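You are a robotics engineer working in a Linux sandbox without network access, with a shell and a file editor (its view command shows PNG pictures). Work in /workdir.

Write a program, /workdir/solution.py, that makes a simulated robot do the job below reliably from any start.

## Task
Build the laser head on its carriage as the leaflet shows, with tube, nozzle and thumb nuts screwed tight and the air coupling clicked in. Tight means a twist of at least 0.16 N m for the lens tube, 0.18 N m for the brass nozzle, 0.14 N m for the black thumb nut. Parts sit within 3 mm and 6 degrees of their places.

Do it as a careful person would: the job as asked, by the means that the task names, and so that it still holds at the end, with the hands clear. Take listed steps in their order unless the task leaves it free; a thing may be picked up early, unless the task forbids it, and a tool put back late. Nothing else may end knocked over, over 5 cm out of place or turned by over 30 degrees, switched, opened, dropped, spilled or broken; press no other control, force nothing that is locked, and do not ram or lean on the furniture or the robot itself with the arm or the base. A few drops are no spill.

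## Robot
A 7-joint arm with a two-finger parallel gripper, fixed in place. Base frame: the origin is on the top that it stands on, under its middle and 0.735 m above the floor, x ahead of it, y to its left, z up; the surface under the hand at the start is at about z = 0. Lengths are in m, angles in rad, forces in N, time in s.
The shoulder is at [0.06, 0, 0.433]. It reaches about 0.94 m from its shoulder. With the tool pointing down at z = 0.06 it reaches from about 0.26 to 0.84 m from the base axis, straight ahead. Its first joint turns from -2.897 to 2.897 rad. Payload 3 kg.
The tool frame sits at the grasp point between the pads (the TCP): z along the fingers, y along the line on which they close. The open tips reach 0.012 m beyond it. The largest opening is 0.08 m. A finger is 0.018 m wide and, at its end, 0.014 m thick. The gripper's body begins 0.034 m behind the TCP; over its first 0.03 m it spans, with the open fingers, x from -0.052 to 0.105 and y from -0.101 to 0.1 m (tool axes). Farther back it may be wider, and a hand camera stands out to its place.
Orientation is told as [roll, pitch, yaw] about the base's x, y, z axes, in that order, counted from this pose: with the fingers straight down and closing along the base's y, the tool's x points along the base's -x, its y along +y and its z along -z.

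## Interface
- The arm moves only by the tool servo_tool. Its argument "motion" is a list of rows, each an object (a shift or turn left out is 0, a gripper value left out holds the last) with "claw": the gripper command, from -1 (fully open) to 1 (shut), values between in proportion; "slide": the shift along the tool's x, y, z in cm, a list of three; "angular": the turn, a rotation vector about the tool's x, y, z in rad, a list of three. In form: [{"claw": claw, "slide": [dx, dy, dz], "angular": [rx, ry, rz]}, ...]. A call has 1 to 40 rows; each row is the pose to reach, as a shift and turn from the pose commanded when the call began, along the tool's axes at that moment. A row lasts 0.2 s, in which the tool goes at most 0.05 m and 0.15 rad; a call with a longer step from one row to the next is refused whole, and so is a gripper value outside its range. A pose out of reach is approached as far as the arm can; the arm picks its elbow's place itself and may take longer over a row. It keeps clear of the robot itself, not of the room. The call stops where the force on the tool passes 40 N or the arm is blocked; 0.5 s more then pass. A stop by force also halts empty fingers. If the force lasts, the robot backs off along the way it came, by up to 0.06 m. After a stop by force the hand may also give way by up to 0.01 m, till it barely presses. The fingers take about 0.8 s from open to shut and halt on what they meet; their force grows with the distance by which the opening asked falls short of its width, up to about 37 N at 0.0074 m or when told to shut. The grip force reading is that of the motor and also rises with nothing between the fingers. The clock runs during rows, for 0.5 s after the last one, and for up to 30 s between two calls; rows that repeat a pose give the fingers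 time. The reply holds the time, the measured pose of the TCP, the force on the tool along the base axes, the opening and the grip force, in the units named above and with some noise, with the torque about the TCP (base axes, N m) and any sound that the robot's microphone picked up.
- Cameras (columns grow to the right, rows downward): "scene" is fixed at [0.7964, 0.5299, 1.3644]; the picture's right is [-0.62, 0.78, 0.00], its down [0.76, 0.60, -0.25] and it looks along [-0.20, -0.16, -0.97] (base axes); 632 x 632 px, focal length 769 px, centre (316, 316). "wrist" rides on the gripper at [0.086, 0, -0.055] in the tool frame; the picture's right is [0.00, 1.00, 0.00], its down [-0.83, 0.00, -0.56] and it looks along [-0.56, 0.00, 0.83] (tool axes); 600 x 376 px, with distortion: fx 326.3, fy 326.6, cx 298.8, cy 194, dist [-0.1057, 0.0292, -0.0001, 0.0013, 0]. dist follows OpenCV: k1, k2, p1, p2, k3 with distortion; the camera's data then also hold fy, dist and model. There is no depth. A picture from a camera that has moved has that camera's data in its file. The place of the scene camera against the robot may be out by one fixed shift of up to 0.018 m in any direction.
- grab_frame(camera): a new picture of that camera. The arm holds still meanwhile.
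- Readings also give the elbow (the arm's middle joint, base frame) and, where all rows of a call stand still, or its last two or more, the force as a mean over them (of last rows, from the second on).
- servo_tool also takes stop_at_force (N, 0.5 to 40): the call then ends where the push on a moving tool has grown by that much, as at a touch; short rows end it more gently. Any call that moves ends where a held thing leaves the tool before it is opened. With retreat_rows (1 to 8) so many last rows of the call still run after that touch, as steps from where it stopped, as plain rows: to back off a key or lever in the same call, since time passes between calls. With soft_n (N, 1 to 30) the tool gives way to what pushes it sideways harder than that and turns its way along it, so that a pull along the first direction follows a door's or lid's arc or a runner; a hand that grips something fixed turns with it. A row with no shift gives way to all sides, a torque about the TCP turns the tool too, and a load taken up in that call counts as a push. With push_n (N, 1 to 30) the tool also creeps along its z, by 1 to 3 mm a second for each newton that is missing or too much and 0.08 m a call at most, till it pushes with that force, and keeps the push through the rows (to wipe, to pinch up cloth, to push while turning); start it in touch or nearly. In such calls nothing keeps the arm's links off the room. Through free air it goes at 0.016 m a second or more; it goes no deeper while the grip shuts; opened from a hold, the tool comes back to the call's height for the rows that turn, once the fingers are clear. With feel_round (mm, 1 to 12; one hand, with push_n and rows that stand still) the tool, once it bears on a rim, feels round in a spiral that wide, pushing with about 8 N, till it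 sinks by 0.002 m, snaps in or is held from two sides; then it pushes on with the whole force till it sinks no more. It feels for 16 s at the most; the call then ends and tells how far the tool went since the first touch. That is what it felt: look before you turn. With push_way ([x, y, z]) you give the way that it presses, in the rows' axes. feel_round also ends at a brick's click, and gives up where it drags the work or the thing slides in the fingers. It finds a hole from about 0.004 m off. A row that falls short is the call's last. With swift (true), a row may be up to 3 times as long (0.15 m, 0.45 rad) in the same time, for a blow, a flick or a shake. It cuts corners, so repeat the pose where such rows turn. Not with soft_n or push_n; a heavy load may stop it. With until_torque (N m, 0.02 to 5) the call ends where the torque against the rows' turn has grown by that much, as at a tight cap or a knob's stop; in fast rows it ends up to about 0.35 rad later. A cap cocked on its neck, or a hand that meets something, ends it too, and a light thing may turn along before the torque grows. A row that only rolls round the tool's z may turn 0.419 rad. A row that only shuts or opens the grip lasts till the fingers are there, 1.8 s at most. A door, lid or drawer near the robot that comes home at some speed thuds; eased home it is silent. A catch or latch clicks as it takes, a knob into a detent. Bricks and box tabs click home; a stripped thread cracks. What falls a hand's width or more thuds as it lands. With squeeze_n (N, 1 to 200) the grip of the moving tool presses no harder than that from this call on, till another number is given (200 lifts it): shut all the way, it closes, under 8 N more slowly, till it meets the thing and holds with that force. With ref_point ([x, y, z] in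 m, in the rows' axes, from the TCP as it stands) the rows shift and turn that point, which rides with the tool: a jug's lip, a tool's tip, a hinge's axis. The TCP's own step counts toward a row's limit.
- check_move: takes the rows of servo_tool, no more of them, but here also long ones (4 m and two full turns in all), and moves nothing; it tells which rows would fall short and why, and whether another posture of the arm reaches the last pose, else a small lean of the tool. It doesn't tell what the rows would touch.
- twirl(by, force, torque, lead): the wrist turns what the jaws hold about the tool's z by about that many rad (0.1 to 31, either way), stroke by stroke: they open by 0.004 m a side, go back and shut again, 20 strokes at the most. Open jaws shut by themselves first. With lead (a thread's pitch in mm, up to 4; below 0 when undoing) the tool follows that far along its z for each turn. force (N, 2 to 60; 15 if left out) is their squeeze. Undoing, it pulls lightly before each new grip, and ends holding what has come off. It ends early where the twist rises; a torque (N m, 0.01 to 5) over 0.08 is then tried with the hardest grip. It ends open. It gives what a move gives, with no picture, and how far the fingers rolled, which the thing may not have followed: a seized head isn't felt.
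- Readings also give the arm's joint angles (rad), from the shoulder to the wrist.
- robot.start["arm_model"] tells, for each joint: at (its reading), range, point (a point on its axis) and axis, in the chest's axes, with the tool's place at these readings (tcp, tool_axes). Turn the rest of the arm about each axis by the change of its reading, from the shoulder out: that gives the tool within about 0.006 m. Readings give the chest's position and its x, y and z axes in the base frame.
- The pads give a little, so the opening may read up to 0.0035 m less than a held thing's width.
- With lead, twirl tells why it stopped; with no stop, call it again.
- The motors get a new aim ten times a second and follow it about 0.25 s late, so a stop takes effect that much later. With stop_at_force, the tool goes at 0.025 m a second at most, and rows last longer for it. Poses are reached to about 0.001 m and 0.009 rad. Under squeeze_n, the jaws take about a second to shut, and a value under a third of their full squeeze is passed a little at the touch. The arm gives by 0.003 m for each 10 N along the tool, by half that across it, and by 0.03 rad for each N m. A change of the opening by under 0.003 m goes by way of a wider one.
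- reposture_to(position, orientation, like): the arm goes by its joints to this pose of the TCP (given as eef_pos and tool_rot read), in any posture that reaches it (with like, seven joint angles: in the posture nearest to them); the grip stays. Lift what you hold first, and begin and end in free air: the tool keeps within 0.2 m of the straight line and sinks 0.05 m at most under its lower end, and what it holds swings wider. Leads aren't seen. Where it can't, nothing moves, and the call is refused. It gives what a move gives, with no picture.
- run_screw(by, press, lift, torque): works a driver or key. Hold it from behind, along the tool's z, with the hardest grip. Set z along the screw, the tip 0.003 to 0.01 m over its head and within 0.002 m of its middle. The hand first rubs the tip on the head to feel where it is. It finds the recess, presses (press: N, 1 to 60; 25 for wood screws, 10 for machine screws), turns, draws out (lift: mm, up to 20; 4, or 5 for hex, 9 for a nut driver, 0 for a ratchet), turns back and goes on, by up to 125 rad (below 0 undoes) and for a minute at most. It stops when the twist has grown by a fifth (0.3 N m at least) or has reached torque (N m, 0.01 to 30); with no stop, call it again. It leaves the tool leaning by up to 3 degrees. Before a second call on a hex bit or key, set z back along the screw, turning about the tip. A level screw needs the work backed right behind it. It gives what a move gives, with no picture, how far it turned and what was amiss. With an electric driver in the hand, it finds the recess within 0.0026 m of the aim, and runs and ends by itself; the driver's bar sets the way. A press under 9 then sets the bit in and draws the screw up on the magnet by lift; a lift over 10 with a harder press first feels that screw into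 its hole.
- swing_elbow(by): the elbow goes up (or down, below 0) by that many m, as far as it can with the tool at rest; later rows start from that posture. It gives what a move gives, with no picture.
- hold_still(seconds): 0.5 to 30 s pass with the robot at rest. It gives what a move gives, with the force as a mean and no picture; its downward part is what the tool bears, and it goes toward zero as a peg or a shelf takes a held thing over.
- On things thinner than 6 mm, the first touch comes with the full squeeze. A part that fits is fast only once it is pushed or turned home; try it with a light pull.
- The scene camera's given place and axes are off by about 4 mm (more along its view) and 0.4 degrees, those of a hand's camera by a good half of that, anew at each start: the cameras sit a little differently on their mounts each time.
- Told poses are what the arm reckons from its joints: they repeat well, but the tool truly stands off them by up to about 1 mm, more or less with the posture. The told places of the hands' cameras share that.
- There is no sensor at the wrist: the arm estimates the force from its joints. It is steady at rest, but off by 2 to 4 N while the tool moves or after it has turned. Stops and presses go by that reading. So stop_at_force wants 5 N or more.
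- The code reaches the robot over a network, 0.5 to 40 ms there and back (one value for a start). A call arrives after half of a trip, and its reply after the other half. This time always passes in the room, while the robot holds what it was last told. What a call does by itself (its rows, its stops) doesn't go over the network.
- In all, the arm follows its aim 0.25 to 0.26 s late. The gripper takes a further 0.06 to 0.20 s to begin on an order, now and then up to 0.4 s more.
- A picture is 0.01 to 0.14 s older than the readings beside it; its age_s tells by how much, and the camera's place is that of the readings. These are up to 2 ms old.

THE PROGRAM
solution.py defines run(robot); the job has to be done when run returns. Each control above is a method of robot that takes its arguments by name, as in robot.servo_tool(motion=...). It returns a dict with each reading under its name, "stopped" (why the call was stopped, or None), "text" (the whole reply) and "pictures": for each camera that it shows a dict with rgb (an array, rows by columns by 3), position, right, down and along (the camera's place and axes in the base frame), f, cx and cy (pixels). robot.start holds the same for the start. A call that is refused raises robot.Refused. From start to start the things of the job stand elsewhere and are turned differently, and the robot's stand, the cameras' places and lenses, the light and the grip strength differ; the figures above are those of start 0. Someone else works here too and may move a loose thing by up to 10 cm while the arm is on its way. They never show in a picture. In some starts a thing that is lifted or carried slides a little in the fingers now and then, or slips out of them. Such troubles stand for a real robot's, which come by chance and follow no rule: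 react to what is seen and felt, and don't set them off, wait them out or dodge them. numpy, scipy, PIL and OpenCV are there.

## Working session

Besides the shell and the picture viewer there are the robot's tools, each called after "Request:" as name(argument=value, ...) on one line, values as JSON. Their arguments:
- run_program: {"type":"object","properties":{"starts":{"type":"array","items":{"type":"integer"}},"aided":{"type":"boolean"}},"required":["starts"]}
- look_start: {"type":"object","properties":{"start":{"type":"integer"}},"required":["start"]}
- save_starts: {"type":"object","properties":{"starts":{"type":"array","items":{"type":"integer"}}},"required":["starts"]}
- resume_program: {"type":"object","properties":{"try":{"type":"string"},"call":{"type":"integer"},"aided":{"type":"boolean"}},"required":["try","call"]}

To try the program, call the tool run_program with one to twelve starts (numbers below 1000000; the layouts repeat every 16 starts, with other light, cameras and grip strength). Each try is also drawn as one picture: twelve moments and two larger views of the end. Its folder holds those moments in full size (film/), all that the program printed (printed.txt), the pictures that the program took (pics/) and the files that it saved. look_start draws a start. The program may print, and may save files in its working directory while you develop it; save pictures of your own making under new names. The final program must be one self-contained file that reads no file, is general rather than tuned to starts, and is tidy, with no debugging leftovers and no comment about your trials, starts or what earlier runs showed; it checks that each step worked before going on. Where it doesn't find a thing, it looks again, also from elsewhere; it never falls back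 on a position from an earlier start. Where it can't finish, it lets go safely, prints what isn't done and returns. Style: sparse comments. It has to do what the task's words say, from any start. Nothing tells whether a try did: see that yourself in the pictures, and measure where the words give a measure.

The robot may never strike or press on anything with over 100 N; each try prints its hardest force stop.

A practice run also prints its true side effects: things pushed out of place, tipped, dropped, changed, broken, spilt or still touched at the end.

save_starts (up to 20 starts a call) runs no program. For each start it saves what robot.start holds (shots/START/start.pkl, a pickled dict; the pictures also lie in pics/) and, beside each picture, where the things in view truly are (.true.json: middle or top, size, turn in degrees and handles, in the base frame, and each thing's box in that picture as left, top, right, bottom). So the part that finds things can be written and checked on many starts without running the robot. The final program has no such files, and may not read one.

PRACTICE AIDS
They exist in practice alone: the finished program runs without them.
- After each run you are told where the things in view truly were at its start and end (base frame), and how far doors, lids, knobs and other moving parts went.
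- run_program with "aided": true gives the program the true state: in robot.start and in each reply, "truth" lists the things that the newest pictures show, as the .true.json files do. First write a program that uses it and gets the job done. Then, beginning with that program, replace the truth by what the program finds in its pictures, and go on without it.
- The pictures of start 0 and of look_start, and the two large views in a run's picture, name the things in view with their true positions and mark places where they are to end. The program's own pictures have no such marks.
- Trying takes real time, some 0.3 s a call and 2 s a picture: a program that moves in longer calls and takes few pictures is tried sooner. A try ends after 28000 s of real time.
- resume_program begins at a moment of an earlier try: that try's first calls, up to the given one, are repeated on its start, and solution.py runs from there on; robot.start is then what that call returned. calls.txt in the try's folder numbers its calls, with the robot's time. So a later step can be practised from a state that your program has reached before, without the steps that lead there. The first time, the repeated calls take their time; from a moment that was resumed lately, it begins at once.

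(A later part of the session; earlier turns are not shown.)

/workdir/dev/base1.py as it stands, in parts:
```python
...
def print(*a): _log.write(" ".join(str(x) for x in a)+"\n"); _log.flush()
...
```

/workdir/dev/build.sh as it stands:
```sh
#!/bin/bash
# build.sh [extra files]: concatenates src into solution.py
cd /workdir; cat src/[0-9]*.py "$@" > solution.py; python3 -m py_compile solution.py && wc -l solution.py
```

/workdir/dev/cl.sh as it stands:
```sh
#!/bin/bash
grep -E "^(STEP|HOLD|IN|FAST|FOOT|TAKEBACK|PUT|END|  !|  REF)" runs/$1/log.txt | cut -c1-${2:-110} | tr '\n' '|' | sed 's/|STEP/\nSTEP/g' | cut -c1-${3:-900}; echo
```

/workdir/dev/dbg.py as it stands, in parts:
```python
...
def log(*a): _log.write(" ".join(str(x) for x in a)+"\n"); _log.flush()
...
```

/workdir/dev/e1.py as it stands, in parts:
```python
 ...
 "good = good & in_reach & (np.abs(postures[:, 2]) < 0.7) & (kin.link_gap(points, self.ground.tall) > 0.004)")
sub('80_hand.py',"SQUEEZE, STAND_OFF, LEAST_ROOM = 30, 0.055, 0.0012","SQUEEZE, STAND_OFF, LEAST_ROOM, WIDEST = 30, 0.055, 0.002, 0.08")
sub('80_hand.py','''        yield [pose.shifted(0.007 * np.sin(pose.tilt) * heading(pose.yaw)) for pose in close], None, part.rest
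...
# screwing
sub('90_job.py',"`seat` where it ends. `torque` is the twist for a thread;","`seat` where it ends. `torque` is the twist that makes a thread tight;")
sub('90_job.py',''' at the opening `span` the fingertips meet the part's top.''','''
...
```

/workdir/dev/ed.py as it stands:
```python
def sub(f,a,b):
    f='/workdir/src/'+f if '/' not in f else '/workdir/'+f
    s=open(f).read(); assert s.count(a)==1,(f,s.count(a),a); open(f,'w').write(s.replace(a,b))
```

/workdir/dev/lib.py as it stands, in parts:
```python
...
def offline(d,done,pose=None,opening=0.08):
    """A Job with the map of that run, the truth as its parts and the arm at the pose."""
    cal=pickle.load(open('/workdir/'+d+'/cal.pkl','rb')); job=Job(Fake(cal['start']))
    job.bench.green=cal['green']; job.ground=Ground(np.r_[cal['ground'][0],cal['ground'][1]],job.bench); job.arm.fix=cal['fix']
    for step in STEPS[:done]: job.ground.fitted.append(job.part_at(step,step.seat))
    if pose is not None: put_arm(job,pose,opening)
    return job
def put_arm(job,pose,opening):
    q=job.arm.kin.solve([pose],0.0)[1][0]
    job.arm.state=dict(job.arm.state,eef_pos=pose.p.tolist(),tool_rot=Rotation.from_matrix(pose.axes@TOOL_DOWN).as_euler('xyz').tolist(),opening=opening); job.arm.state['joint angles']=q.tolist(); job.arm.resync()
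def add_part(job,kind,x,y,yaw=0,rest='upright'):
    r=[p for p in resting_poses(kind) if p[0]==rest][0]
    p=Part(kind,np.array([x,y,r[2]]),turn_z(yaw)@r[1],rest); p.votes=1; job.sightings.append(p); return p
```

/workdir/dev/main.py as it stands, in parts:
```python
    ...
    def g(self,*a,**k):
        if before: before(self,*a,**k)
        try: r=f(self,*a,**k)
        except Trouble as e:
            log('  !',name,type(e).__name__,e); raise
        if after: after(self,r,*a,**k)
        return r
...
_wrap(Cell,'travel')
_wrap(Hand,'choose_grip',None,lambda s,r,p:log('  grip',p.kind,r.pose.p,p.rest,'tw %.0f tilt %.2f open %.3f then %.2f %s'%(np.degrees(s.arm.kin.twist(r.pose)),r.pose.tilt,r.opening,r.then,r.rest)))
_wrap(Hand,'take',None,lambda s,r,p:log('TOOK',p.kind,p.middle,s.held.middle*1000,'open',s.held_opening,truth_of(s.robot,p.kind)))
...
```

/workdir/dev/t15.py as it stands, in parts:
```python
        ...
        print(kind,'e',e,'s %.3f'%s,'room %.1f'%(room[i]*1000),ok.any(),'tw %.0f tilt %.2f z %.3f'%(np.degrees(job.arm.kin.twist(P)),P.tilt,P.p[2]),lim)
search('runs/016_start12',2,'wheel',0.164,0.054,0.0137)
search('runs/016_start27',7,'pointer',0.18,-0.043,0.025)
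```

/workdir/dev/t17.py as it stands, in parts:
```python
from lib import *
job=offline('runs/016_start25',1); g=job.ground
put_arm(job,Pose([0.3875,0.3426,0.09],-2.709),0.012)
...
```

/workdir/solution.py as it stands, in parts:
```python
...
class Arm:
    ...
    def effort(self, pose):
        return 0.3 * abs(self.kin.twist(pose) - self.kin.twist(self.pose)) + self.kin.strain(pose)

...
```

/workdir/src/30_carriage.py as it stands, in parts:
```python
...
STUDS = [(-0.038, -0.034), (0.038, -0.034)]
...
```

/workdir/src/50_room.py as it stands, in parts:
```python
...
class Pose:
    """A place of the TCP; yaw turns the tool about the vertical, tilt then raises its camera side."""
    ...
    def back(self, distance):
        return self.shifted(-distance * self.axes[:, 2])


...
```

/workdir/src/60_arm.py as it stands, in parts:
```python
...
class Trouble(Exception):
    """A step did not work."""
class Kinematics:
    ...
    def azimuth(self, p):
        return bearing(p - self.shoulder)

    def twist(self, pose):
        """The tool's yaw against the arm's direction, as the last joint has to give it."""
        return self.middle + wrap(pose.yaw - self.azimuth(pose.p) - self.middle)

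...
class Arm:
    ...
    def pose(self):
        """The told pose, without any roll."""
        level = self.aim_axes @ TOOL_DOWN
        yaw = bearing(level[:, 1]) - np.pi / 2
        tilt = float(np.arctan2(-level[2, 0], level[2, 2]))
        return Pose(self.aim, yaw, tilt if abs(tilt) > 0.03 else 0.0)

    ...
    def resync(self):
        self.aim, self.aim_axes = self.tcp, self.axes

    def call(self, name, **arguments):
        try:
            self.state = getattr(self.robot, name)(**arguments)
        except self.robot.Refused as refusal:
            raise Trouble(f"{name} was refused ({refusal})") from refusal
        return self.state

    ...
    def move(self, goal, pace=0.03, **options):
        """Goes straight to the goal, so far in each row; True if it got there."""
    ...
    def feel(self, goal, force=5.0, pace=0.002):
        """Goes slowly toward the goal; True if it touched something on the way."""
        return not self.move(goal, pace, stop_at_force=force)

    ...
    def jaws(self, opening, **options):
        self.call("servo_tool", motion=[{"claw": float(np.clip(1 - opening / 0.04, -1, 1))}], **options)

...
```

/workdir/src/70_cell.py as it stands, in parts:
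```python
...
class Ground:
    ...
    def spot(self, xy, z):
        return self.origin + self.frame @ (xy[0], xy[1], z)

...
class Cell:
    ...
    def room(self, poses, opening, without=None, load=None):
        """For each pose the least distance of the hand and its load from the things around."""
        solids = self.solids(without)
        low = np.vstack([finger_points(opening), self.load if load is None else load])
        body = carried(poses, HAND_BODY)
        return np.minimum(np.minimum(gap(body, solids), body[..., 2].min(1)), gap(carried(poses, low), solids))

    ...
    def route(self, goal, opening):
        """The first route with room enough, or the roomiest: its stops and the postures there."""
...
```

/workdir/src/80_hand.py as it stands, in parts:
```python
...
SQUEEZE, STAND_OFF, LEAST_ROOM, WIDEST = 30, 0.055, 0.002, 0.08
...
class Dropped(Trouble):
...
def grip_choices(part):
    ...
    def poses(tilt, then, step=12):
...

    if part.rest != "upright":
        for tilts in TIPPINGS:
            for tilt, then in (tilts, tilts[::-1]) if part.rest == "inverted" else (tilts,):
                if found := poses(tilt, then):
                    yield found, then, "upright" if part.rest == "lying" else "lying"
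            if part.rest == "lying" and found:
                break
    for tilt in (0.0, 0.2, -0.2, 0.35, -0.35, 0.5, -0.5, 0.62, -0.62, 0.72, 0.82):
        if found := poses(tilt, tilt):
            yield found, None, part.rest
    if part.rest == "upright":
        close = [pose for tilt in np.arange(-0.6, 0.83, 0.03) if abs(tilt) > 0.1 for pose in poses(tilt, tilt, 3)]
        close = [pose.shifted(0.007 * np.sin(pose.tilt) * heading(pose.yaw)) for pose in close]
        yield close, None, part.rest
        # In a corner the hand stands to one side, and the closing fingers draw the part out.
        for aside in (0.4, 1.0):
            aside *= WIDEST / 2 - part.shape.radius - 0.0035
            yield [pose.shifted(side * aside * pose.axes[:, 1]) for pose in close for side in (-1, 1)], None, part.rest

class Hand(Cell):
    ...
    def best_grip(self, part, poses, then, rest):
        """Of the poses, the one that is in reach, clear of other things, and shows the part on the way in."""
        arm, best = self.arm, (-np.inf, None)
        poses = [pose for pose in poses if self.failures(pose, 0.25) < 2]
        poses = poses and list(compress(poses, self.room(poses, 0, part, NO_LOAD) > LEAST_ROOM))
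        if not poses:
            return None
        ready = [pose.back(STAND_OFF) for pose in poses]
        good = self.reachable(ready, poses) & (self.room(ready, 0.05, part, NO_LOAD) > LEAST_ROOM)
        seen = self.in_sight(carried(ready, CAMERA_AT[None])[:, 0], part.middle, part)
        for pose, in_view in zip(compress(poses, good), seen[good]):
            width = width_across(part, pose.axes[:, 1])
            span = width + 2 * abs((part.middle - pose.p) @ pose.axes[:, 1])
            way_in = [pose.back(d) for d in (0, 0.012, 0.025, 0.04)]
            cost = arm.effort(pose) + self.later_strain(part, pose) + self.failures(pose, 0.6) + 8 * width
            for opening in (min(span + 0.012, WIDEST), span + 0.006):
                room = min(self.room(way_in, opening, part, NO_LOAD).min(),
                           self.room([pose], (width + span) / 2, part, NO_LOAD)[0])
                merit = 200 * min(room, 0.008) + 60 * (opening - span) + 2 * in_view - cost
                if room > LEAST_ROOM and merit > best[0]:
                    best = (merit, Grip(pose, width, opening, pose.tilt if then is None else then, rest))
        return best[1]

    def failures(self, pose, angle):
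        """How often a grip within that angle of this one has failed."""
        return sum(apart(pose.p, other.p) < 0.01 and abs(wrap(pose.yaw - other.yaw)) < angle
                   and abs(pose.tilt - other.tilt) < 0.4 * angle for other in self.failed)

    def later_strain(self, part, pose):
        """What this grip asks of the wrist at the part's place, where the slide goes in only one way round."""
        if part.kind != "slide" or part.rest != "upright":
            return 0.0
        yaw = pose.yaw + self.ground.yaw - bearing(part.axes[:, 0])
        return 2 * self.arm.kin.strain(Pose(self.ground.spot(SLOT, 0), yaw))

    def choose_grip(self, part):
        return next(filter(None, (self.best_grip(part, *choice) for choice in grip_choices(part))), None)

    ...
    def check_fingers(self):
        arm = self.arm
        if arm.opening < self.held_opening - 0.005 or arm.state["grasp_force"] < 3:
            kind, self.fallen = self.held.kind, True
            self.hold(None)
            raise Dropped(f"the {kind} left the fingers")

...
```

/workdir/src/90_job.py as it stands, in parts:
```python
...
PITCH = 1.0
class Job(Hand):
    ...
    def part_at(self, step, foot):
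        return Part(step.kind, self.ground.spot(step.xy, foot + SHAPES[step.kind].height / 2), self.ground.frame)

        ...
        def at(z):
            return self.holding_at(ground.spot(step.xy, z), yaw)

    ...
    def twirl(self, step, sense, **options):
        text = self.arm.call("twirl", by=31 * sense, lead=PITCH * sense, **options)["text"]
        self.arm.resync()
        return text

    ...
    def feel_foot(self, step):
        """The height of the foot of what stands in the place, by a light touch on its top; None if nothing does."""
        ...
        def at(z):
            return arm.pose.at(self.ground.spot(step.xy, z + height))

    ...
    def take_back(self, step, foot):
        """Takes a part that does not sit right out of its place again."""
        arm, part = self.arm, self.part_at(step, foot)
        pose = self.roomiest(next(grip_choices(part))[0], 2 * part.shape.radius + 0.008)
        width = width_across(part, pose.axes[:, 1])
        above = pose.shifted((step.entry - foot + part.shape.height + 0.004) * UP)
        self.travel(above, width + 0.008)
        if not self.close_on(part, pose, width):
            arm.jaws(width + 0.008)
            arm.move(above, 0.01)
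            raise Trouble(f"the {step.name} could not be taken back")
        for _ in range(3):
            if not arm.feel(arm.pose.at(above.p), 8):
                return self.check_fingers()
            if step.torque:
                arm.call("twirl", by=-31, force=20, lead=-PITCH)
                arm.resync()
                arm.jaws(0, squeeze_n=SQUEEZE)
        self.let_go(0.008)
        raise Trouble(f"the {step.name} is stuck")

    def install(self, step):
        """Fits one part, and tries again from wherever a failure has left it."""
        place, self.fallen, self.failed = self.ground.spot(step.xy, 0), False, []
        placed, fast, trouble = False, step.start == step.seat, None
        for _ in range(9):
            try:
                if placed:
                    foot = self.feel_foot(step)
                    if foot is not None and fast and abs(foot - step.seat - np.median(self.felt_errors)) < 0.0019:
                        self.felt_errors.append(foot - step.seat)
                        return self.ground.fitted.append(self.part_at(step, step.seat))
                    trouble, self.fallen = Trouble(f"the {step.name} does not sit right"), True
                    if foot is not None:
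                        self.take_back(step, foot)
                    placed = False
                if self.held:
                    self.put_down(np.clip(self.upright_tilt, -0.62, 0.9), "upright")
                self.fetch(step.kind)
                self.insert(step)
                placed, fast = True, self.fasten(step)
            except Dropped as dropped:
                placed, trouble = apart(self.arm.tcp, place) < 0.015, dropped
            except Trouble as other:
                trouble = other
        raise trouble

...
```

```bash
cd /workdir/dev && cat > e2.py <<'E'
from ed import sub
sub('90_job.py','''        """Takes a part that does not sit right out of its place again."""
''','''        """Takes a part that does not sit right out of its place again, if the fingers find it there."""
''')
sub('90_job.py','''            arm.move(above, 0.01)
            raise Trouble(f"the {step.name} could not be taken back")
        for _ in range(3):
            if not arm.feel(arm.pose.at(above.p), 8):
                return self.check_fingers()
            if step.torque:
                arm.call("twirl", by=-31, force=20, lead=-PITCH)
                arm.resync()
                arm.jaws(0, squeeze_n=SQUEEZE)
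''','''            arm.move(above, 0.01)
            return
        for _ in range(7 if step.torque else 3):
            if not arm.feel(arm.pose.at(above.p), 8):
                self.check_fingers()
                return
            if step.torque:
                self.twirl(step, -1, force=40)
                arm.jaws(0, squeeze_n=SQUEEZE)
''')
sub('90_job.py','''    def install(self, step):
''','''    def sits_right(self, step, fast):
        """Checks the part by touch, twice if need be, as a touch may push it home; if it fails it is taken back."""
        for _ in range(2):
            foot = self.feel_foot(step)
            if foot is None:
                return False
            if fast and abs(foot - step.seat - np.median(self.felt_errors)) < 0.0019:
                self.felt_errors.append(foot - step.seat)
                return True
        self.take_back(step, foot)
        return False

    def install(self, step):
''')
sub('90_job.py','''                    foot = self.feel_foot(step)
                    if foot is not None and fast and abs(foot - step.seat - np.median(self.felt_errors)) < 0.0019:
                        self.felt_errors.append(foot - step.seat)
                        return self.ground.fitted.append(self.part_at(step, step.seat))
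                    trouble, self.fallen = Trouble(f"the {step.name} does not sit right"), True
                    if foot is not None:
                        self.take_back(step, foot)
                    placed = False
''','''                    if self.sits_right(step, fast):
                        self.ground.fitted.append(self.part_at(step, step.seat))
                        return
                    placed, self.fallen, trouble = False, True, Trouble(f"the {step.name} does not sit right")
''')
sub('dev/main.py',"lambda s,r,p:log('  grip',p.kind,r.pose.p","lambda s,r,p:log('  ! no grip',p.kind,p.middle,p.rest) if r is None else log('  grip',p.kind,r.pose.p")
E
python e2.py; cat > t18.py <<'E'
from lib import *
def test(d,done,kind,x,y,others=(),at=None):
    job=offline(d,done); put_arm(job,Pose(job.ground.spot(STUDS[0],0.09),job.arm.kin.azimuth(job.ground.origin)),0.02); p=add_part(job,kind,x,y)
    for o in others: add_part(job,*o)
    for k in range(15):
        t=time.time(); g=job.choose_grip(p)
        if not g: print('none'); break
        try: job.route(g.pose.back(STAND_OFF),g.opening); ok=True
        except Trouble: ok=False; job.failed+=2*[g.pose]
        print(kind,'tw %.0f tilt %.2f open %.3f room %.4f'%(np.degrees(job.arm.kin.twist(g.pose)),g.pose.tilt,g.opening,job.room([g.pose],g.opening,p)[0]),g.pose.p,ok,'%.1fs'%(time.time()-t))
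        if ok: break
test('runs/016_start12',2,'wheel',0.164,0.054,[('nut',0.201,0.253)])
test('runs/016_start27',7,'pointer',0.18,-0.043)
test('runs/016_start25',1,'spacer',0.345,-0.063)
E
python t18.py
```

```text
wheel tw 129 tilt -0.60 open 0.080 room 0.0026 [0.1744 0.0732 0.0165] True 12.4s
pointer tw 188 tilt -0.50 open 0.024 room 0.0029 [ 0.18  -0.043  0.032] True 0.5s
spacer tw 36 tilt -0.50 open 0.028 room 0.0114 [ 0.345  -0.063   0.0163] True 1.1s
```

```bash
cd /workdir/dev && cat > e3.py <<'E'
from ed import sub
sub('80_hand.py','''    for tilt in (0.0, 0.2, -0.2, 0.35, -0.35, 0.5, -0.5, 0.62, -0.62, 0.72, 0.82):
        if found := poses(tilt, tilt):
            yield found, None, part.rest
''','''    for tilts in ((0.0,), (0.2, -0.2, 0.35, -0.35, 0.5, -0.5, 0.62, -0.62, 0.72, 0.82)):
        if found := [pose for tilt in tilts for pose in poses(tilt, tilt)]:
            yield found, None, part.rest
''')
sub('80_hand.py','''            cost = arm.effort(pose) + self.later_strain(part, pose) + self.failures(pose, 0.6) + 8 * width
''','''            cost = arm.effort(pose) + self.later_strain(part, pose) + self.failures(pose, 0.6)
            cost += 8 * width + 2 * abs(pose.tilt)
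''')
E
python e3.py; python t18.py; cd ..; dev/build.sh dev/dbg.py dev/main.py; python -c "import ast;ast.parse(open('solution.py').read())"
```

```text
wheel tw 129 tilt -0.60 open 0.080 room 0.0026 [0.1744 0.0732 0.0165] True 14.2s
pointer tw 188 tilt -0.62 open 0.024 room 0.0105 [ 0.18  -0.043  0.032] True 0.7s
spacer tw 36 tilt -0.50 open 0.028 room 0.0114 [ 0.345  -0.063   0.0163] True 1.6s
1899 solution.py
```

Request:
run_program(starts=[12,2,19,25,27,31,21,22], aided=true)

```text
start 12: the program ran to its end; ended at 2083 s after 262 calls; force stops 0; side effects: none; picture: runs/021_start12/film.png
truly, at the start (base frame, m): blue mirror slide middle [0.677, 0.273, 0.018], turned -9.0 degrees; red dot pointer middle [0.401, 0.072, 0.017], turned 113.0 degrees; mounted lens middle [0.592, 0.161, 0.008], turned -19.0 degrees; red seal ring middle [0.721, 0.131, 0.004], turned -68.0 degrees; steel spacer middle [0.576, 0.243, 0.005], turned -168.0 degrees; white guide wheel middle [0.164, 0.054, 0.006], turned 85.0 degrees; steel spacer middle [0.563, 0.29, 0.005], turned 179.0 degrees; white guide wheel middle [0.398, 0.291, 0.006], turned 72.0 degrees; air coupling middle [0.249, 0.195, 0.015], turned 87.0 degrees; lens tube middle [0.462, 0.066, 0.018], turned 100.0 degrees; brass nozzle middle [0.364, 0.206, 0.021], turned 102.0 degrees; black thumb nut middle [0.204, 0.253, 0.007], turned -6.0 degrees; black thumb nut middle [0.366, 0.133, 0.007], turned -17.0 degrees; leaflet middle [0.477, -0.091, 0.133], turned 174.0 degrees
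truly, at the end (base frame, m): blue mirror slide middle [0.677, 0.273, 0.018], turned -9.0 degrees; red dot pointer middle [0.401, 0.072, 0.017], turned 113.0 degrees; mounted lens middle [0.592, 0.161, 0.008], turned -19.0 degrees; red seal ring middle [0.721, 0.131, 0.004], turned -68.0 degrees; white guide wheel middle [0.164, 0.054, 0.006], turned 85.0 degrees; steel spacer middle [0.442, 0.22, 0.039], turned 175.0 degrees; white guide wheel middle [0.518, 0.22, 0.05], turned 57.0 degrees; air coupling middle [0.249, 0.195, 0.015], turned 87.0 degrees; lens tube middle [0.462, 0.066, 0.018], turned 100.0 degrees; brass nozzle middle [0.364, 0.206, 0.021], turned 102.0 degrees; black thumb nut middle [0.204, 0.253, 0.007], turned -6.0 degrees; black thumb nut middle [0.366, 0.133, 0.007], turned -17.0 degrees; drilled block middle [0.26, 0.09, 0.008], turned 180.0 degrees; leaflet middle [0.477, -0.091, 0.133], turned 174.0 degrees
Stopped: the wheel could not be picked up. Not fitted: right wheel, left thumb nut, right thumb nut, air coupling, pointer, mirror slide, lens tube, lens, seal ring, nozzle.

start 2: the program ran to its end; ended at 1082 s after 302 calls; force stops 0; side effects: none; picture: runs/021_start2/film.png
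truly, at the start (base frame, m): blue mirror slide middle [0.324, 0.727, 0.018], turned 98.0 degrees; red dot pointer middle [0.085, 0.277, 0.017], turned -129.0 degrees; mounted lens middle [0.245, 0.61, 0.008], turned 8.0 degrees; red seal ring middle [0.517, 0.553, 0.004], turned 92.0 degrees; steel spacer middle [0.154, 0.368, 0.005], turned 147.0 degrees; white guide wheel middle [0.012, 0.485, 0.006], turned 87.0 degrees; steel spacer middle [0.275, 0.307, 0.005], turned -71.0 degrees; white guide wheel middle [0.312, 0.629, 0.006], turned 158.0 degrees; air coupling middle [0.356, 0.379, 0.015], turned -166.0 degrees; lens tube middle [0.36, 0.667, 0.018], turned 142.0 degrees; brass nozzle middle [0.373, 0.57, 0.021], turned 154.0 degrees; black thumb nut middle [0.209, 0.383, 0.007], turned -91.0 degrees; black thumb nut middle [0.251, 0.146, 0.007], turned -20.0 degrees; leaflet middle [0.534, 0.342, 0.133], turned -137.0 degrees; drilled block middle [0.191, 0.248, 0.008], turned -135.0 degrees
truly, at the end (base frame, m): blue mirror slide middle [0.328, 0.484, 0.06], turned -135.0 degrees; red dot pointer middle [0.274, 0.412, 0.059], turned 154.0 degrees; white guide wheel middle [0.227, 0.468, 0.05], turned 60.0 degrees; white guide wheel middle [0.281, 0.522, 0.05], turned 179.0 degrees; air coupling middle [0.257, 0.431, 0.065], turned -160.0 degrees; lens tube middle [0.297, 0.453, 0.078], turned 142.0 degrees; brass nozzle middle [0.297, 0.453, 0.11], turned 127.0 degrees; black thumb nut middle [0.281, 0.522, 0.062], turned -120.0 degrees; black thumb nut middle [0.228, 0.468, 0.062], turned -94.0 degrees; leaflet middle [0.534, 0.342, 0.133], turned -137.0 degrees; drilled block middle [0.191, 0.248, 0.008], turned -135.0 degrees

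start 19: the program ran to its end; ended at 1190 s after 352 calls; force stops 0; side effects: none; picture: runs/021_start19/film.png
truly, at the start (base frame, m): blue mirror slide middle [0.715, -0.404, 0.018], turned -121.0 degrees; red dot pointer middle [0.487, 0.059, 0.017], turned 69.0 degrees; mounted lens middle [0.396, -0.406, 0.008], turned -147.0 degrees; red seal ring middle [0.73, -0.463, 0.004], turned 101.0 degrees; steel spacer middle [0.425, -0.19, 0.005], turned 94.0 degrees; white guide wheel middle [0.358, -0.329, 0.006], turned -61.0 degrees; steel spacer middle [0.327, -0.225, 0.005], turned 44.0 degrees; white guide wheel middle [0.697, -0.313, 0.006], turned -37.0 degrees; air coupling middle [0.147, -0.19, 0.015], turned 10.0 degrees; lens tube middle [0.553, -0.34, 0.018], turned -140.0 degrees; brass nozzle middle [0.613, -0.149, 0.021], turned 173.0 degrees; black thumb nut middle [0.283, -0.273, 0.007], turned -6.0 degrees; black thumb nut middle [0.368, -0.148, 0.007], turned -124.0 degrees; leaflet middle [0.281, -0.481, 0.133], turned 134.0 degrees; drilled block middle [0.248, -0.191, 0.008], turned 135.0 degrees
truly, at the end (base frame, m): blue mirror slide middle [0.484, -0.328, 0.06], turned 135.0 degrees; red dot pointer middle [0.412, -0.275, 0.059], turned 25.0 degrees; white guide wheel middle [0.522, -0.281, 0.05], turned -49.0 degrees; white guide wheel middle [0.468, -0.228, 0.05], turned -38.0 degrees; air coupling middle [0.431, -0.257, 0.065], turned 36.0 degrees; lens tube middle [0.453, -0.297, 0.078], turned -147.0 degrees; brass nozzle middle [0.453, -0.297, 0.11], turned 98.0 degrees; black thumb nut middle [0.468, -0.228, 0.062], turned 18.0 degrees; black thumb nut middle [0.522, -0.281, 0.062], turned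 -127.0 degrees; leaflet middle [0.281, -0.481, 0.133], turned 134.0 degrees; drilled block middle [0.248, -0.191, 0.008], turned 135.0 degrees

start 25: the program ran to its end; ended at 1191 s after 362 calls; force stops 0; side effects: none; picture: runs/021_start25/film.png
truly, at the start (base frame, m): blue mirror slide middle [0.49, 0.593, 0.018], turned -31.0 degrees; red dot pointer middle [0.454, 0.24, 0.017], turned -132.0 degrees; mounted lens middle [0.599, 0.525, 0.008], turned -92.0 degrees; red seal ring middle [0.586, 0.33, 0.004], turned -11.0 degrees; steel spacer middle [0.2, 0.101, 0.005], turned -36.0 degrees; white guide wheel middle [0.278, 0.234, 0.006], turned -121.0 degrees; steel spacer middle [0.345, -0.06, 0.005], turned 142.0 degrees; white guide wheel middle [0.212, 0.388, 0.006], turned -57.0 degrees; air coupling middle [0.54, 0.37, 0.015], turned -45.0 degrees; lens tube middle [0.359, 0.472, 0.018], turned 125.0 degrees; brass nozzle middle [0.444, 0.442, 0.021], turned 9.0 degrees; black thumb nut middle [0.115, 0.396, 0.007], turned -115.0 degrees; black thumb nut middle [0.334, 0.387, 0.007], turned -147.0 degrees
truly, at the end (base frame, m): blue mirror slide middle [0.434, 0.307, 0.06], turned -134.0 degrees; red dot pointer middle [0.381, 0.236, 0.059], turned -129.0 degrees; white guide wheel middle [0.387, 0.345, 0.05], turned -176.0 degrees; white guide wheel middle [0.333, 0.291, 0.05], turned -115.0 degrees; air coupling middle [0.362, 0.254, 0.065], turned -39.0 degrees; lens tube middle [0.403, 0.276, 0.078], turned 113.0 degrees; brass nozzle middle [0.403, 0.276, 0.11], turned -33.0 degrees; black thumb nut middle [0.334, 0.291, 0.062], turned 55.0 degrees; black thumb nut middle [0.387, 0.345, 0.062],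 turned -156.0 degrees; leaflet middle [0.552, 0.087, 0.133], turned -135.0 degrees; drilled block middle [0.297, 0.071, 0.008], turned -135.0 degrees

start 27: the program ran to its end; ended at 1169 s after 322 calls; force stops 1, the hardest at 40 N; side effects: none; picture: runs/021_start27/film.png
truly, at the start (base frame, m): blue mirror slide middle [0.621, 0.473, 0.018], turned -53.0 degrees; red dot pointer middle [0.18, -0.043, 0.017], turned 70.0 degrees; mounted lens middle [0.495, 0.405, 0.008], turned 49.0 degrees; red seal ring middle [0.593, 0.515, 0.004], turned -44.0 degrees; steel spacer middle [0.172, 0.142, 0.005], turned 21.0 degrees; white guide wheel middle [0.297, 0.211, 0.006], turned 19.0 degrees; steel spacer middle [0.226, 0.367, 0.005], turned -68.0 degrees; white guide wheel middle [0.339, 0.317, 0.006], turned -23.0 degrees; air coupling middle [0.489, 0.079, 0.015], turned -44.0 degrees; lens tube middle [0.59, 0.186, 0.018], turned 128.0 degrees; brass nozzle middle [0.366, 0.409, 0.021], turned 166.0 degrees; black thumb nut middle [0.414, 0.095, 0.007], turned 84.0 degrees; black thumb nut middle [0.253, 0.163, 0.007], turned 33.0 degrees; leaflet middle [0.609, -0.024, 0.133], turned -133.0 degrees
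truly, at the end (base frame, m): blue mirror slide middle [0.505, 0.237, 0.06], turned -135.0 degrees; red dot pointer middle [0.452, 0.165, 0.059], turned 69.0 degrees; white guide wheel middle [0.458, 0.275, 0.05], turned -20.0 degrees; steel spacer middle [0.458, 0.274, 0.039], turned -105.0 degrees; white guide wheel middle [0.405, 0.22, 0.05], turned -37.0 degrees; air coupling middle [0.434, 0.183, 0.065], turned -23.0 degrees; lens tube middle [0.474, 0.205, 0.078], turned 171.0 degrees; brass nozzle middle [0.474, 0.205, 0.11], turned 99.0 degrees; black thumb nut middle [0.458, 0.274, 0.062], turned -116.0 degrees; black thumb nut middle [0.404, 0.221, 0.062], turned -19.0 degrees; leaflet middle [0.609, -0.024, 0.133], turned -133.0 degrees; drilled block middle [0.368, 0.0, 0.008], turned -135.0 degrees

start 31: the program ran to its end; ended at 3819 s after 401 calls; force stops 0; side effects: none; picture: runs/021_start31/film.png
truly, at the start (base frame, m): blue mirror slide middle [0.738, 0.323, 0.018], turned 88.0 degrees; red dot pointer middle [0.513, 0.093, 0.017], turned -69.0 degrees; mounted lens middle [0.581, 0.116, 0.008], turned -64.0 degrees; red seal ring middle [0.747, 0.138, 0.004], turned 96.0 degrees; white guide wheel middle [0.384, 0.376, 0.006], turned 95.0 degrees; steel spacer middle [0.399, 0.111, 0.005], turned -56.0 degrees; white guide wheel middle [0.413, 0.304, 0.006], turned -129.0 degrees; air coupling middle [0.457, 0.219, 0.023], turned 104.0 degrees; lens tube middle [0.622, 0.453, 0.018], turned -65.0 degrees; brass nozzle middle [0.6, 0.349, 0.021], turned -71.0 degrees; black thumb nut middle [0.439, 0.47, 0.007], turned -140.0 degrees; black thumb nut middle [0.492, 0.433, 0.007], turned -174.0 degrees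; drilled block middle [0.31, 0.14, 0.008], turned 180.0 degrees; leaflet middle [0.454, -0.056, 0.133], turned 179.0 degrees
truly, at the end (base frame, m): blue mirror slide middle [0.738, 0.323, 0.018], turned 88.0 degrees; red dot pointer middle [0.513, 0.093, 0.017], turned -69.0 degrees; mounted lens middle [0.581, 0.116, 0.008], turned -64.0 degrees; red seal ring middle [0.747, 0.138, 0.004], turned 96.0 degrees; white guide wheel middle [0.492, 0.27, 0.05], turned -67.0 degrees; white guide wheel middle [0.568, 0.27, 0.05], turned 171.0 degrees; air coupling middle [0.457, 0.219, 0.023], turned 104.0 degrees; lens tube middle [0.622, 0.453, 0.018], turned -65.0 degrees; brass nozzle middle [0.6, 0.349, 0.021], turned -71.0 degrees; black thumb nut middle [0.492, 0.27, 0.062], turned 162.0 degrees; black thumb nut middle [0.568, 0.27, 0.062], turned 163.0 degrees; drilled block middle [0.31, 0.14, 0.008], turned 180.0 degrees; leaflet middle [0.454, -0.056, 0.133], turned 179.0 degrees
Stopped: the coupling could not be picked up. Not fitted: air coupling, pointer, mirror slide, lens tube, lens, seal ring, nozzle.

start 21: the program ran to its end; ended at 1432 s after 426 calls; force stops 0; side effects: none; picture: runs/021_start21/film.png
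truly, at the start (base frame, m): blue mirror slide middle [0.469, 0.36, 0.018], turned 21.0 degrees; red dot pointer middle [0.547, 0.246, 0.017], turned -35.0 degrees; mounted lens middle [0.348, 0.107, 0.008], turned 3.0 degrees; red seal ring middle [0.117, 0.352, 0.004], turned 106.0 degrees; steel spacer middle [0.462, 0.467, 0.005], turned -132.0 degrees; white guide wheel middle [0.746, 0.215, 0.006], turned -83.0 degrees; steel spacer middle [0.523, 0.197, 0.005], turned 78.0 degrees; white guide wheel middle [0.665, 0.163, 0.006], turned 45.0 degrees; air coupling middle [0.635, 0.327, 0.015], turned -23.0 degrees; lens tube middle [0.252, 0.221, 0.018], turned 87.0 degrees; brass nozzle middle [0.353, 0.205, 0.021], turned -41.0 degrees; black thumb nut middle [0.534, 0.342, 0.007], turned -117.0 degrees; black thumb nut middle [0.688, 0.358, 0.007], turned 144.0 degrees; leaflet middle [0.36, 0.602, 0.133], turned -1.0 degrees; drilled block middle [0.59, 0.41, 0.008], turned 0.0 degrees
truly, at the end (base frame, m): blue mirror slide middle [0.326, 0.34, 0.06], turned 0.0 degrees; red dot pointer middle [0.414, 0.353, 0.059], turned -9.0 degrees; white guide wheel middle [0.408, 0.28, 0.05], turned -65.0 degrees; white guide wheel middle [0.332, 0.28, 0.05], turned 72.0 degrees; air coupling middle [0.414, 0.327, 0.065], turned -8.0 degrees; lens tube middle [0.37, 0.34, 0.078], turned 86.0 degrees; brass nozzle middle [0.37, 0.34, 0.11], turned -75.0 degrees; black thumb nut middle [0.332, 0.28, 0.062], turned -88.0 degrees; black thumb nut middle [0.408, 0.28, 0.062], turned 171.0 degrees; leaflet middle [0.36, 0.602, 0.133], turned -1.0 degrees; drilled block middle [0.59, 0.41, 0.008], turned 0.0 degrees

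start 22: the program ran to its end; ended at 1211 s after 328 calls; force stops 0; side effects: none; picture: runs/021_start22/film.png
truly, at the start (base frame, m): blue mirror slide middle [0.741, 0.232, 0.018], turned -168.0 degrees; red dot pointer middle [0.425, -0.065, 0.017], turned 24.0 degrees; mounted lens middle [0.63, 0.025, 0.008], turned 125.0 degrees; red seal ring middle [0.644, 0.384, 0.004], turned -105.0 degrees; steel spacer middle [0.451, -0.041, 0.005], turned -80.0 degrees; white guide wheel middle [0.371, -0.034, 0.006], turned -162.0 degrees; steel spacer middle [0.297, 0.057, 0.005], turned 170.0 degrees; white guide wheel middle [0.576, -0.052, 0.006], turned -106.0 degrees; air coupling middle [0.246, -0.078, 0.015], turned -13.0 degrees; lens tube middle [0.358, 0.267, 0.018], turned 79.0 degrees; brass nozzle middle [0.49, 0.214, 0.021], turned -155.0 degrees; black thumb nut middle [0.398, 0.038, 0.007], turned 79.0 degrees; black thumb nut middle [0.206, -0.18, 0.007], turned -174.0 degrees
truly, at the end (base frame, m): blue mirror slide middle [0.575, 0.095, 0.06], turned -135.0 degrees; red dot pointer middle [0.523, 0.023, 0.059], turned 34.0 degrees; white guide wheel middle [0.529, 0.133, 0.05], turned -178.0 degrees; white guide wheel middle [0.475, 0.079, 0.05], turned -109.0 degrees; air coupling middle [0.504, 0.042, 0.065], turned 10.0 degrees; lens tube middle [0.544, 0.064, 0.078], turned 43.0 degrees; brass nozzle middle [0.544, 0.064, 0.11], turned 144.0 degrees; black thumb nut middle [0.529, 0.133, 0.062], turned 113.0 degrees; black thumb nut middle [0.475, 0.079, 0.062], turned -70.0 degrees; leaflet middle [0.734, -0.12, 0.133], turned -132.0 degrees; drilled block middle [0.438, -0.141, 0.008], turned -135.0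 degrees
```

```bash
cd /workdir; for s in 2 19 25 27 21 22; do echo == $s; dev/cl.sh 021_start$s 90 420 | grep -E "!|TAKEBACK|PUT|False"; done; grep -B3 -A3 "stopped.*force\b.*40\|40 N" runs/021_start27/log.txt | cut -c1-300 | head -20
```

```text
== 2
STEP right thumb nut call 119|PUT nut 0.2 upright|HOLD nut [ 0.3  0.4 -0. ] 0.31 true [(array([-0.4, -0.4, -0.5]), 1)]|IN right thumb nut [ -0.2  -0.6 -63.1] 0.062|FAST right thumb nut True|FOOT right thumb nut 0.6
== 19
STEP left spacer call 18|PUT spacer 0.8100000000000013 upright|HOLD spacer [0.1 0.5 0. ] 0.5 true [(array([-1.5,  0.3,  0.3]), 0)]|IN left spacer [  0.1  -0.2 -34. ] 0.034|FAST left spacer True|FOOT left spacer 0.4
STEP air coupling call 178|  ! travel Trouble a move ended early (out of reach)|PUT coupling 0.35 upright|HOLD coupling [-0.3 -0.7  0. ] 0.44 true [(array([-0.9, -0.2,  0.4]), 0)]|IN air coupling [ -0.3  -0.2 -54.9] 0.055|FAST air coupling True|FOOT air coupling 0.6
STEP seal ring call 298|PUT ring -0.35 upright|HOLD ring [-0.7 -0.5 -0. ] 0.58 true [(array([ 0.3, -0.2,  0.4]), 0)]|IN seal ring [ -0.1   0.6 -96.2] 0.096|FAST seal ring True|FOOT seal ring 0.7
== 25
STEP left spacer call 16|PUT spacer -0.35 upright|HOLD spacer [0.7 0.5 0. ] 0.52 true [(array([0.9, 0.5, 0.5]), 0)]|IN left spacer [  0.5  -0.2 -34.1] 0.034|FAST left spacer True|FOOT left spacer 0.7
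STEP right spacer call 45|PUT spacer -0.62 upright|  ! travel Trouble a move ended early (out of reach)|  ! put_down Trouble a move ended early (out of reach)|PUT spacer -0.6180009444781914 upright|  ! travel Trouble a move ended early (out of reach)|  ! put_down Trouble a move ended early (out of reach)|PUT spacer -0.6180009444781914 upright|HOLD spacer [0.5 0.7 0. ] 0.5 true [(array([-0. ,  0.1, -0.1]), 0)]|IN righ
STEP right thumb nut call 167|HOLD nut [-0.2 -0.5 -0. ] 0.26 true [(array([-0.6, -0.1, -0.2]), 0)]|IN right thumb nut [  1.    1.1 -61.9] 0.062|FAST right thumb nut False|FOOT right thumb nut None|HOLD nut [ 0.2  0.1 -0. ] 0.52 true [(array([-1.8, -0.2, -0. ]), 1)]|IN right thumb nut [  0.4   0.3 -61.6] 0.062|FAST right thumb nut True|FOOT right thumb nut 0.6
== 27
STEP right spacer call 44|PUT spacer -0.62 upright|HOLD spacer [-0.1 -0.1  0. ] 0.57 true [(array([-2.8,  1.1, -0.1]), 0)]|IN right spacer [ -0.   -0.3 -34. ] 0.034|FAST right spacer True|FOOT right spacer 0.4
STEP left wheel call 77|  ! no grip wheel [0.2987 0.2126 0.0058] upright|HOLD wheel [ 0.3 -0.8 -0. ] 0.75 true [(array([-2.2,  1. ,  0.2]), 0)]|IN left wheel [  0.5  -0.1 -44.1] 0.044|FAST left wheel True|FOOT left wheel -0.1
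STEP pointer call 190|PUT pointer -0.62 upright|HOLD pointer [ 0.2 -0.4  0. ] 0.37 true [(array([-2.4,  0.9,  0.4]), 0)]|IN pointer [  0.5   0.1 -42. ] 0.042|FAST pointer True|FOOT pointer 0.2
== 21
STEP mirror slide call 185|  REFUSED reposture_to {'position': [-0.14000366884203103, 0.28159340024488044, 0.14289428|  ! travel Trouble reposture_to was refused (it found no way there; nothing moved)|  REFUSED reposture_to {'position': [-0.13983863154530574, 0.22163056520098298, 0.14289428|  ! travel Trouble reposture_to was refused (it found no way there; nothing moved)|  REFUSED reposture_to {'position': [-0.10915
== 22
STEP right spacer call 40|PUT spacer -0.2 upright|HOLD spacer [-0.6 -0.7  0. ] 0.45 true [(array([-1.5,  0.5, -0.5]), 1)]|IN right spacer [  0.1   0.4 -33.9] 0.034|FAST right spacer True|FOOT right spacer 0.6
STEP right thumb nut call 139|PUT nut 0.2 upright|HOLD nut [-1.   0.5 -0. ] 0.58 true [(array([-0.7,  0.1,  0.3]), 0)]|IN right thumb nut [  0.4  -0.1 -61.8] 0.062|FAST right thumb nut True|FOOT right thumb nut 0.5
STEP air coupling call 174|PUT coupling 0.2 upright|HOLD coupling [-0.1  0.6 -0. ] 0.47 true [(array([-1.1, -0.2,  0.2]), 0)]|IN air coupling [ -0.1  -0.1 -53.5] 0.055|FAST air coupling True|FOOT air coupling 0.7
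HOLD nut [ 0.8 -0.8  0. ] 0.42 true [(array([0.6, 0.1, 0. ]), 1)]
  #130 servo 5 {'stop_at_force': 5} 298.1 [0.46, 0.2754, 0.0858] [0.002, 0.0, 1.831] F [0.2, 1.6, -1.0] o 0.0234 27.0 q [0.6, 0.0, 2.4, -0.0, 0.2, -1.2] 
  #131 servo 9 {'stop_at_force': 5.0} 300.2 [0.4597, 0.2754, 0.0785] [0.002, 0.0, 1.831] F [1.4, -0.2, 0.7] o 0.0234 27.4 q [0.6, 0.0, 2.4, -0.0, 0.2, -1.2] ["stopped in row 8: the force on the tool changed by as much as was asked; the commanded pose now lies on the row's line, as far along as the t
  #132 servo 4 {'push_n': 6, 'feel_round': 4} 301.2 [0.4587, 0.2749, 0.0765] [0.007, 0.0, 1.831] F [-0.9, -0.2, -2.7] o 0.023 26.7 q [0.6, 0.0, 2.4, -0.0, 0.2, -1.2] ['stops so far: 1, the hardest at 40 N', 'stopped in row 3: the force on the tool passed its limit at 40 N (the readings are from afte
IN left thumb nut [  0.4   1.5 -61.8] 0.062
  #133 twirl 0 {'by': 31, 'lead': 1.0, 'force': 15, 'torque': 0.25200000000000006} 366.6 [0.4586, 0.2753, 0.0751] [-0.014, -0.005, -2.031] F [3.7, -2.3, -0.6] o 0.0364 0.0 q [0.7, -0.4, 2.3, 0.8, 0.3, 2.0] ['stops so far: 1, the hardest at 40 N', 'fingers rolled: 19.548', 'strokes: 7']
  #134 servo 1  367.3 [0.4605, 0.2748, 0.075] [0.002, 0.001, -2.032] F [3.7, -3.8, 0.2] o 0.0364 0.1 q [0.7, -0.4, 2.3, 0.9, 0.3, 2.0] ['stops so far: 1, the hardest at 40 N']
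  #135 twirl 0 {'by': 31, 'lead': 1.0, 'force': 28, 'torque': 0.25200000000000006} 429.1 [0.4584, 0.2752, 0.0719] [-0.005, -0.002, -1.86] F [4.3, -4.0, -0.9] o 0.0371 0.1 q [0.7, -0.3, 2.3, 0.8, 0.3, 1.9] ['stops so far: 1, the hardest at 40 N', 'fingers rolled: 15.533', 'strokes: 6']
  #136 servo 1  429.8 [0.4603, 0.2754, 0.0718] [-0.007, -0.004, -1.859] F [1.3, -3.7, 0.1] o 0.0367 0.1 q [0.7, -0.3, 2.3, 0.8, 0.3, 1.9] ['stops so far: 1, the hardest at 40 N']
  #137 twirl 0 {'by': 31, 'lead': 1.0, 'force': 28, 'torque': 0.25200000000000006} 500.6 [0.4578, 0.2745, 0.0714] [0.0, -0.014, 0.786] F [3.4, -0.6, 0.8] o 0.0367 0.0 q [0.6, -0.1, 2.3, 0.4, 0.2, -0.5] ['stops so far: 1, the hardest at 40 N', 'fingers rolled: 9.46', 'strokes: 8', 'stopped: the twist
FAST left thumb nut True
  #138 servo 4  501.9 [0.4577, 0.2742, 0.0947] [0.002, -0.002, 0.786] F [1.3, -1.9, -1.2] o 0.0367 0.1 q [0.6, -0.2, 2.4, 0.4, 0.2, -0.5] ['stops so far: 1, the hardest at 40 N']
  #139 servo 1  503.2 [0.4576, 0.274, 0.095] [0.002, -0.002, 0.786] F [1.5, -0.1, -1.1] o 0.0158 0.1 q [0.6, -0.2, 2.4, 0.4, 0.2, -0.5] ['stops so far: 1, the hardest at 40 N']
  #140 servo 1  504.4 [0.4606, 0.2754, 0.0947] [0.002, -0.002, 0.786] F [2.2, -0.6, 0.6] o 0.0137 0.0 q [0.6, -0.2, 2.4, 0.4, 0.2, -0.5] ['stops so far: 1, the hardest at 40 N']
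  #141 servo 5 {'stop_at_force': 5} 505.9 [0.4607, 0.2753, 0.0855] [0.002, -0.002, 0.786] F [-1.4, 0.2, -0.2] o 0.0137 0.1 q [0.6, -0.2, 2.4, 0.4, 0.2, -0.5] ['stops so far: 1, the hardest at 40 N']
  #142 servo 7 {'stop_at_force': 5.0} 507.6 [0.4605, 0.2753, 0.081] [0.002, -0.002, 0.786] F [0.1, -0.5, 0.5] o 0.0137 0.0 q [0.6, -0.1, 2.3, 0.4, 0.2, -0.5] ['stops so far: 1, the hardest at 40 N', "stopped in row 6: the force on the tool changed by as much as was asked; the commanded pose now lies
  #143 servo 4  509.0 [0.4606, 0.2755, 0.0986] [-0.003, 0.005, 0.787] F [-0.6, -1.5, -1.7] o 0.0137 0.1 q [0.6, -0.2, 2.4, 0.4, 0.3, -0.5] ['stops so far: 1, the hardest at 40 N']
FOOT left thumb nut 0.5
STEP right thumb nut call 143
  grip nut [0.2557 0.1651 0.0145] upright tw 8 tilt 0.00 open 0.036 then 0.00 upright
```

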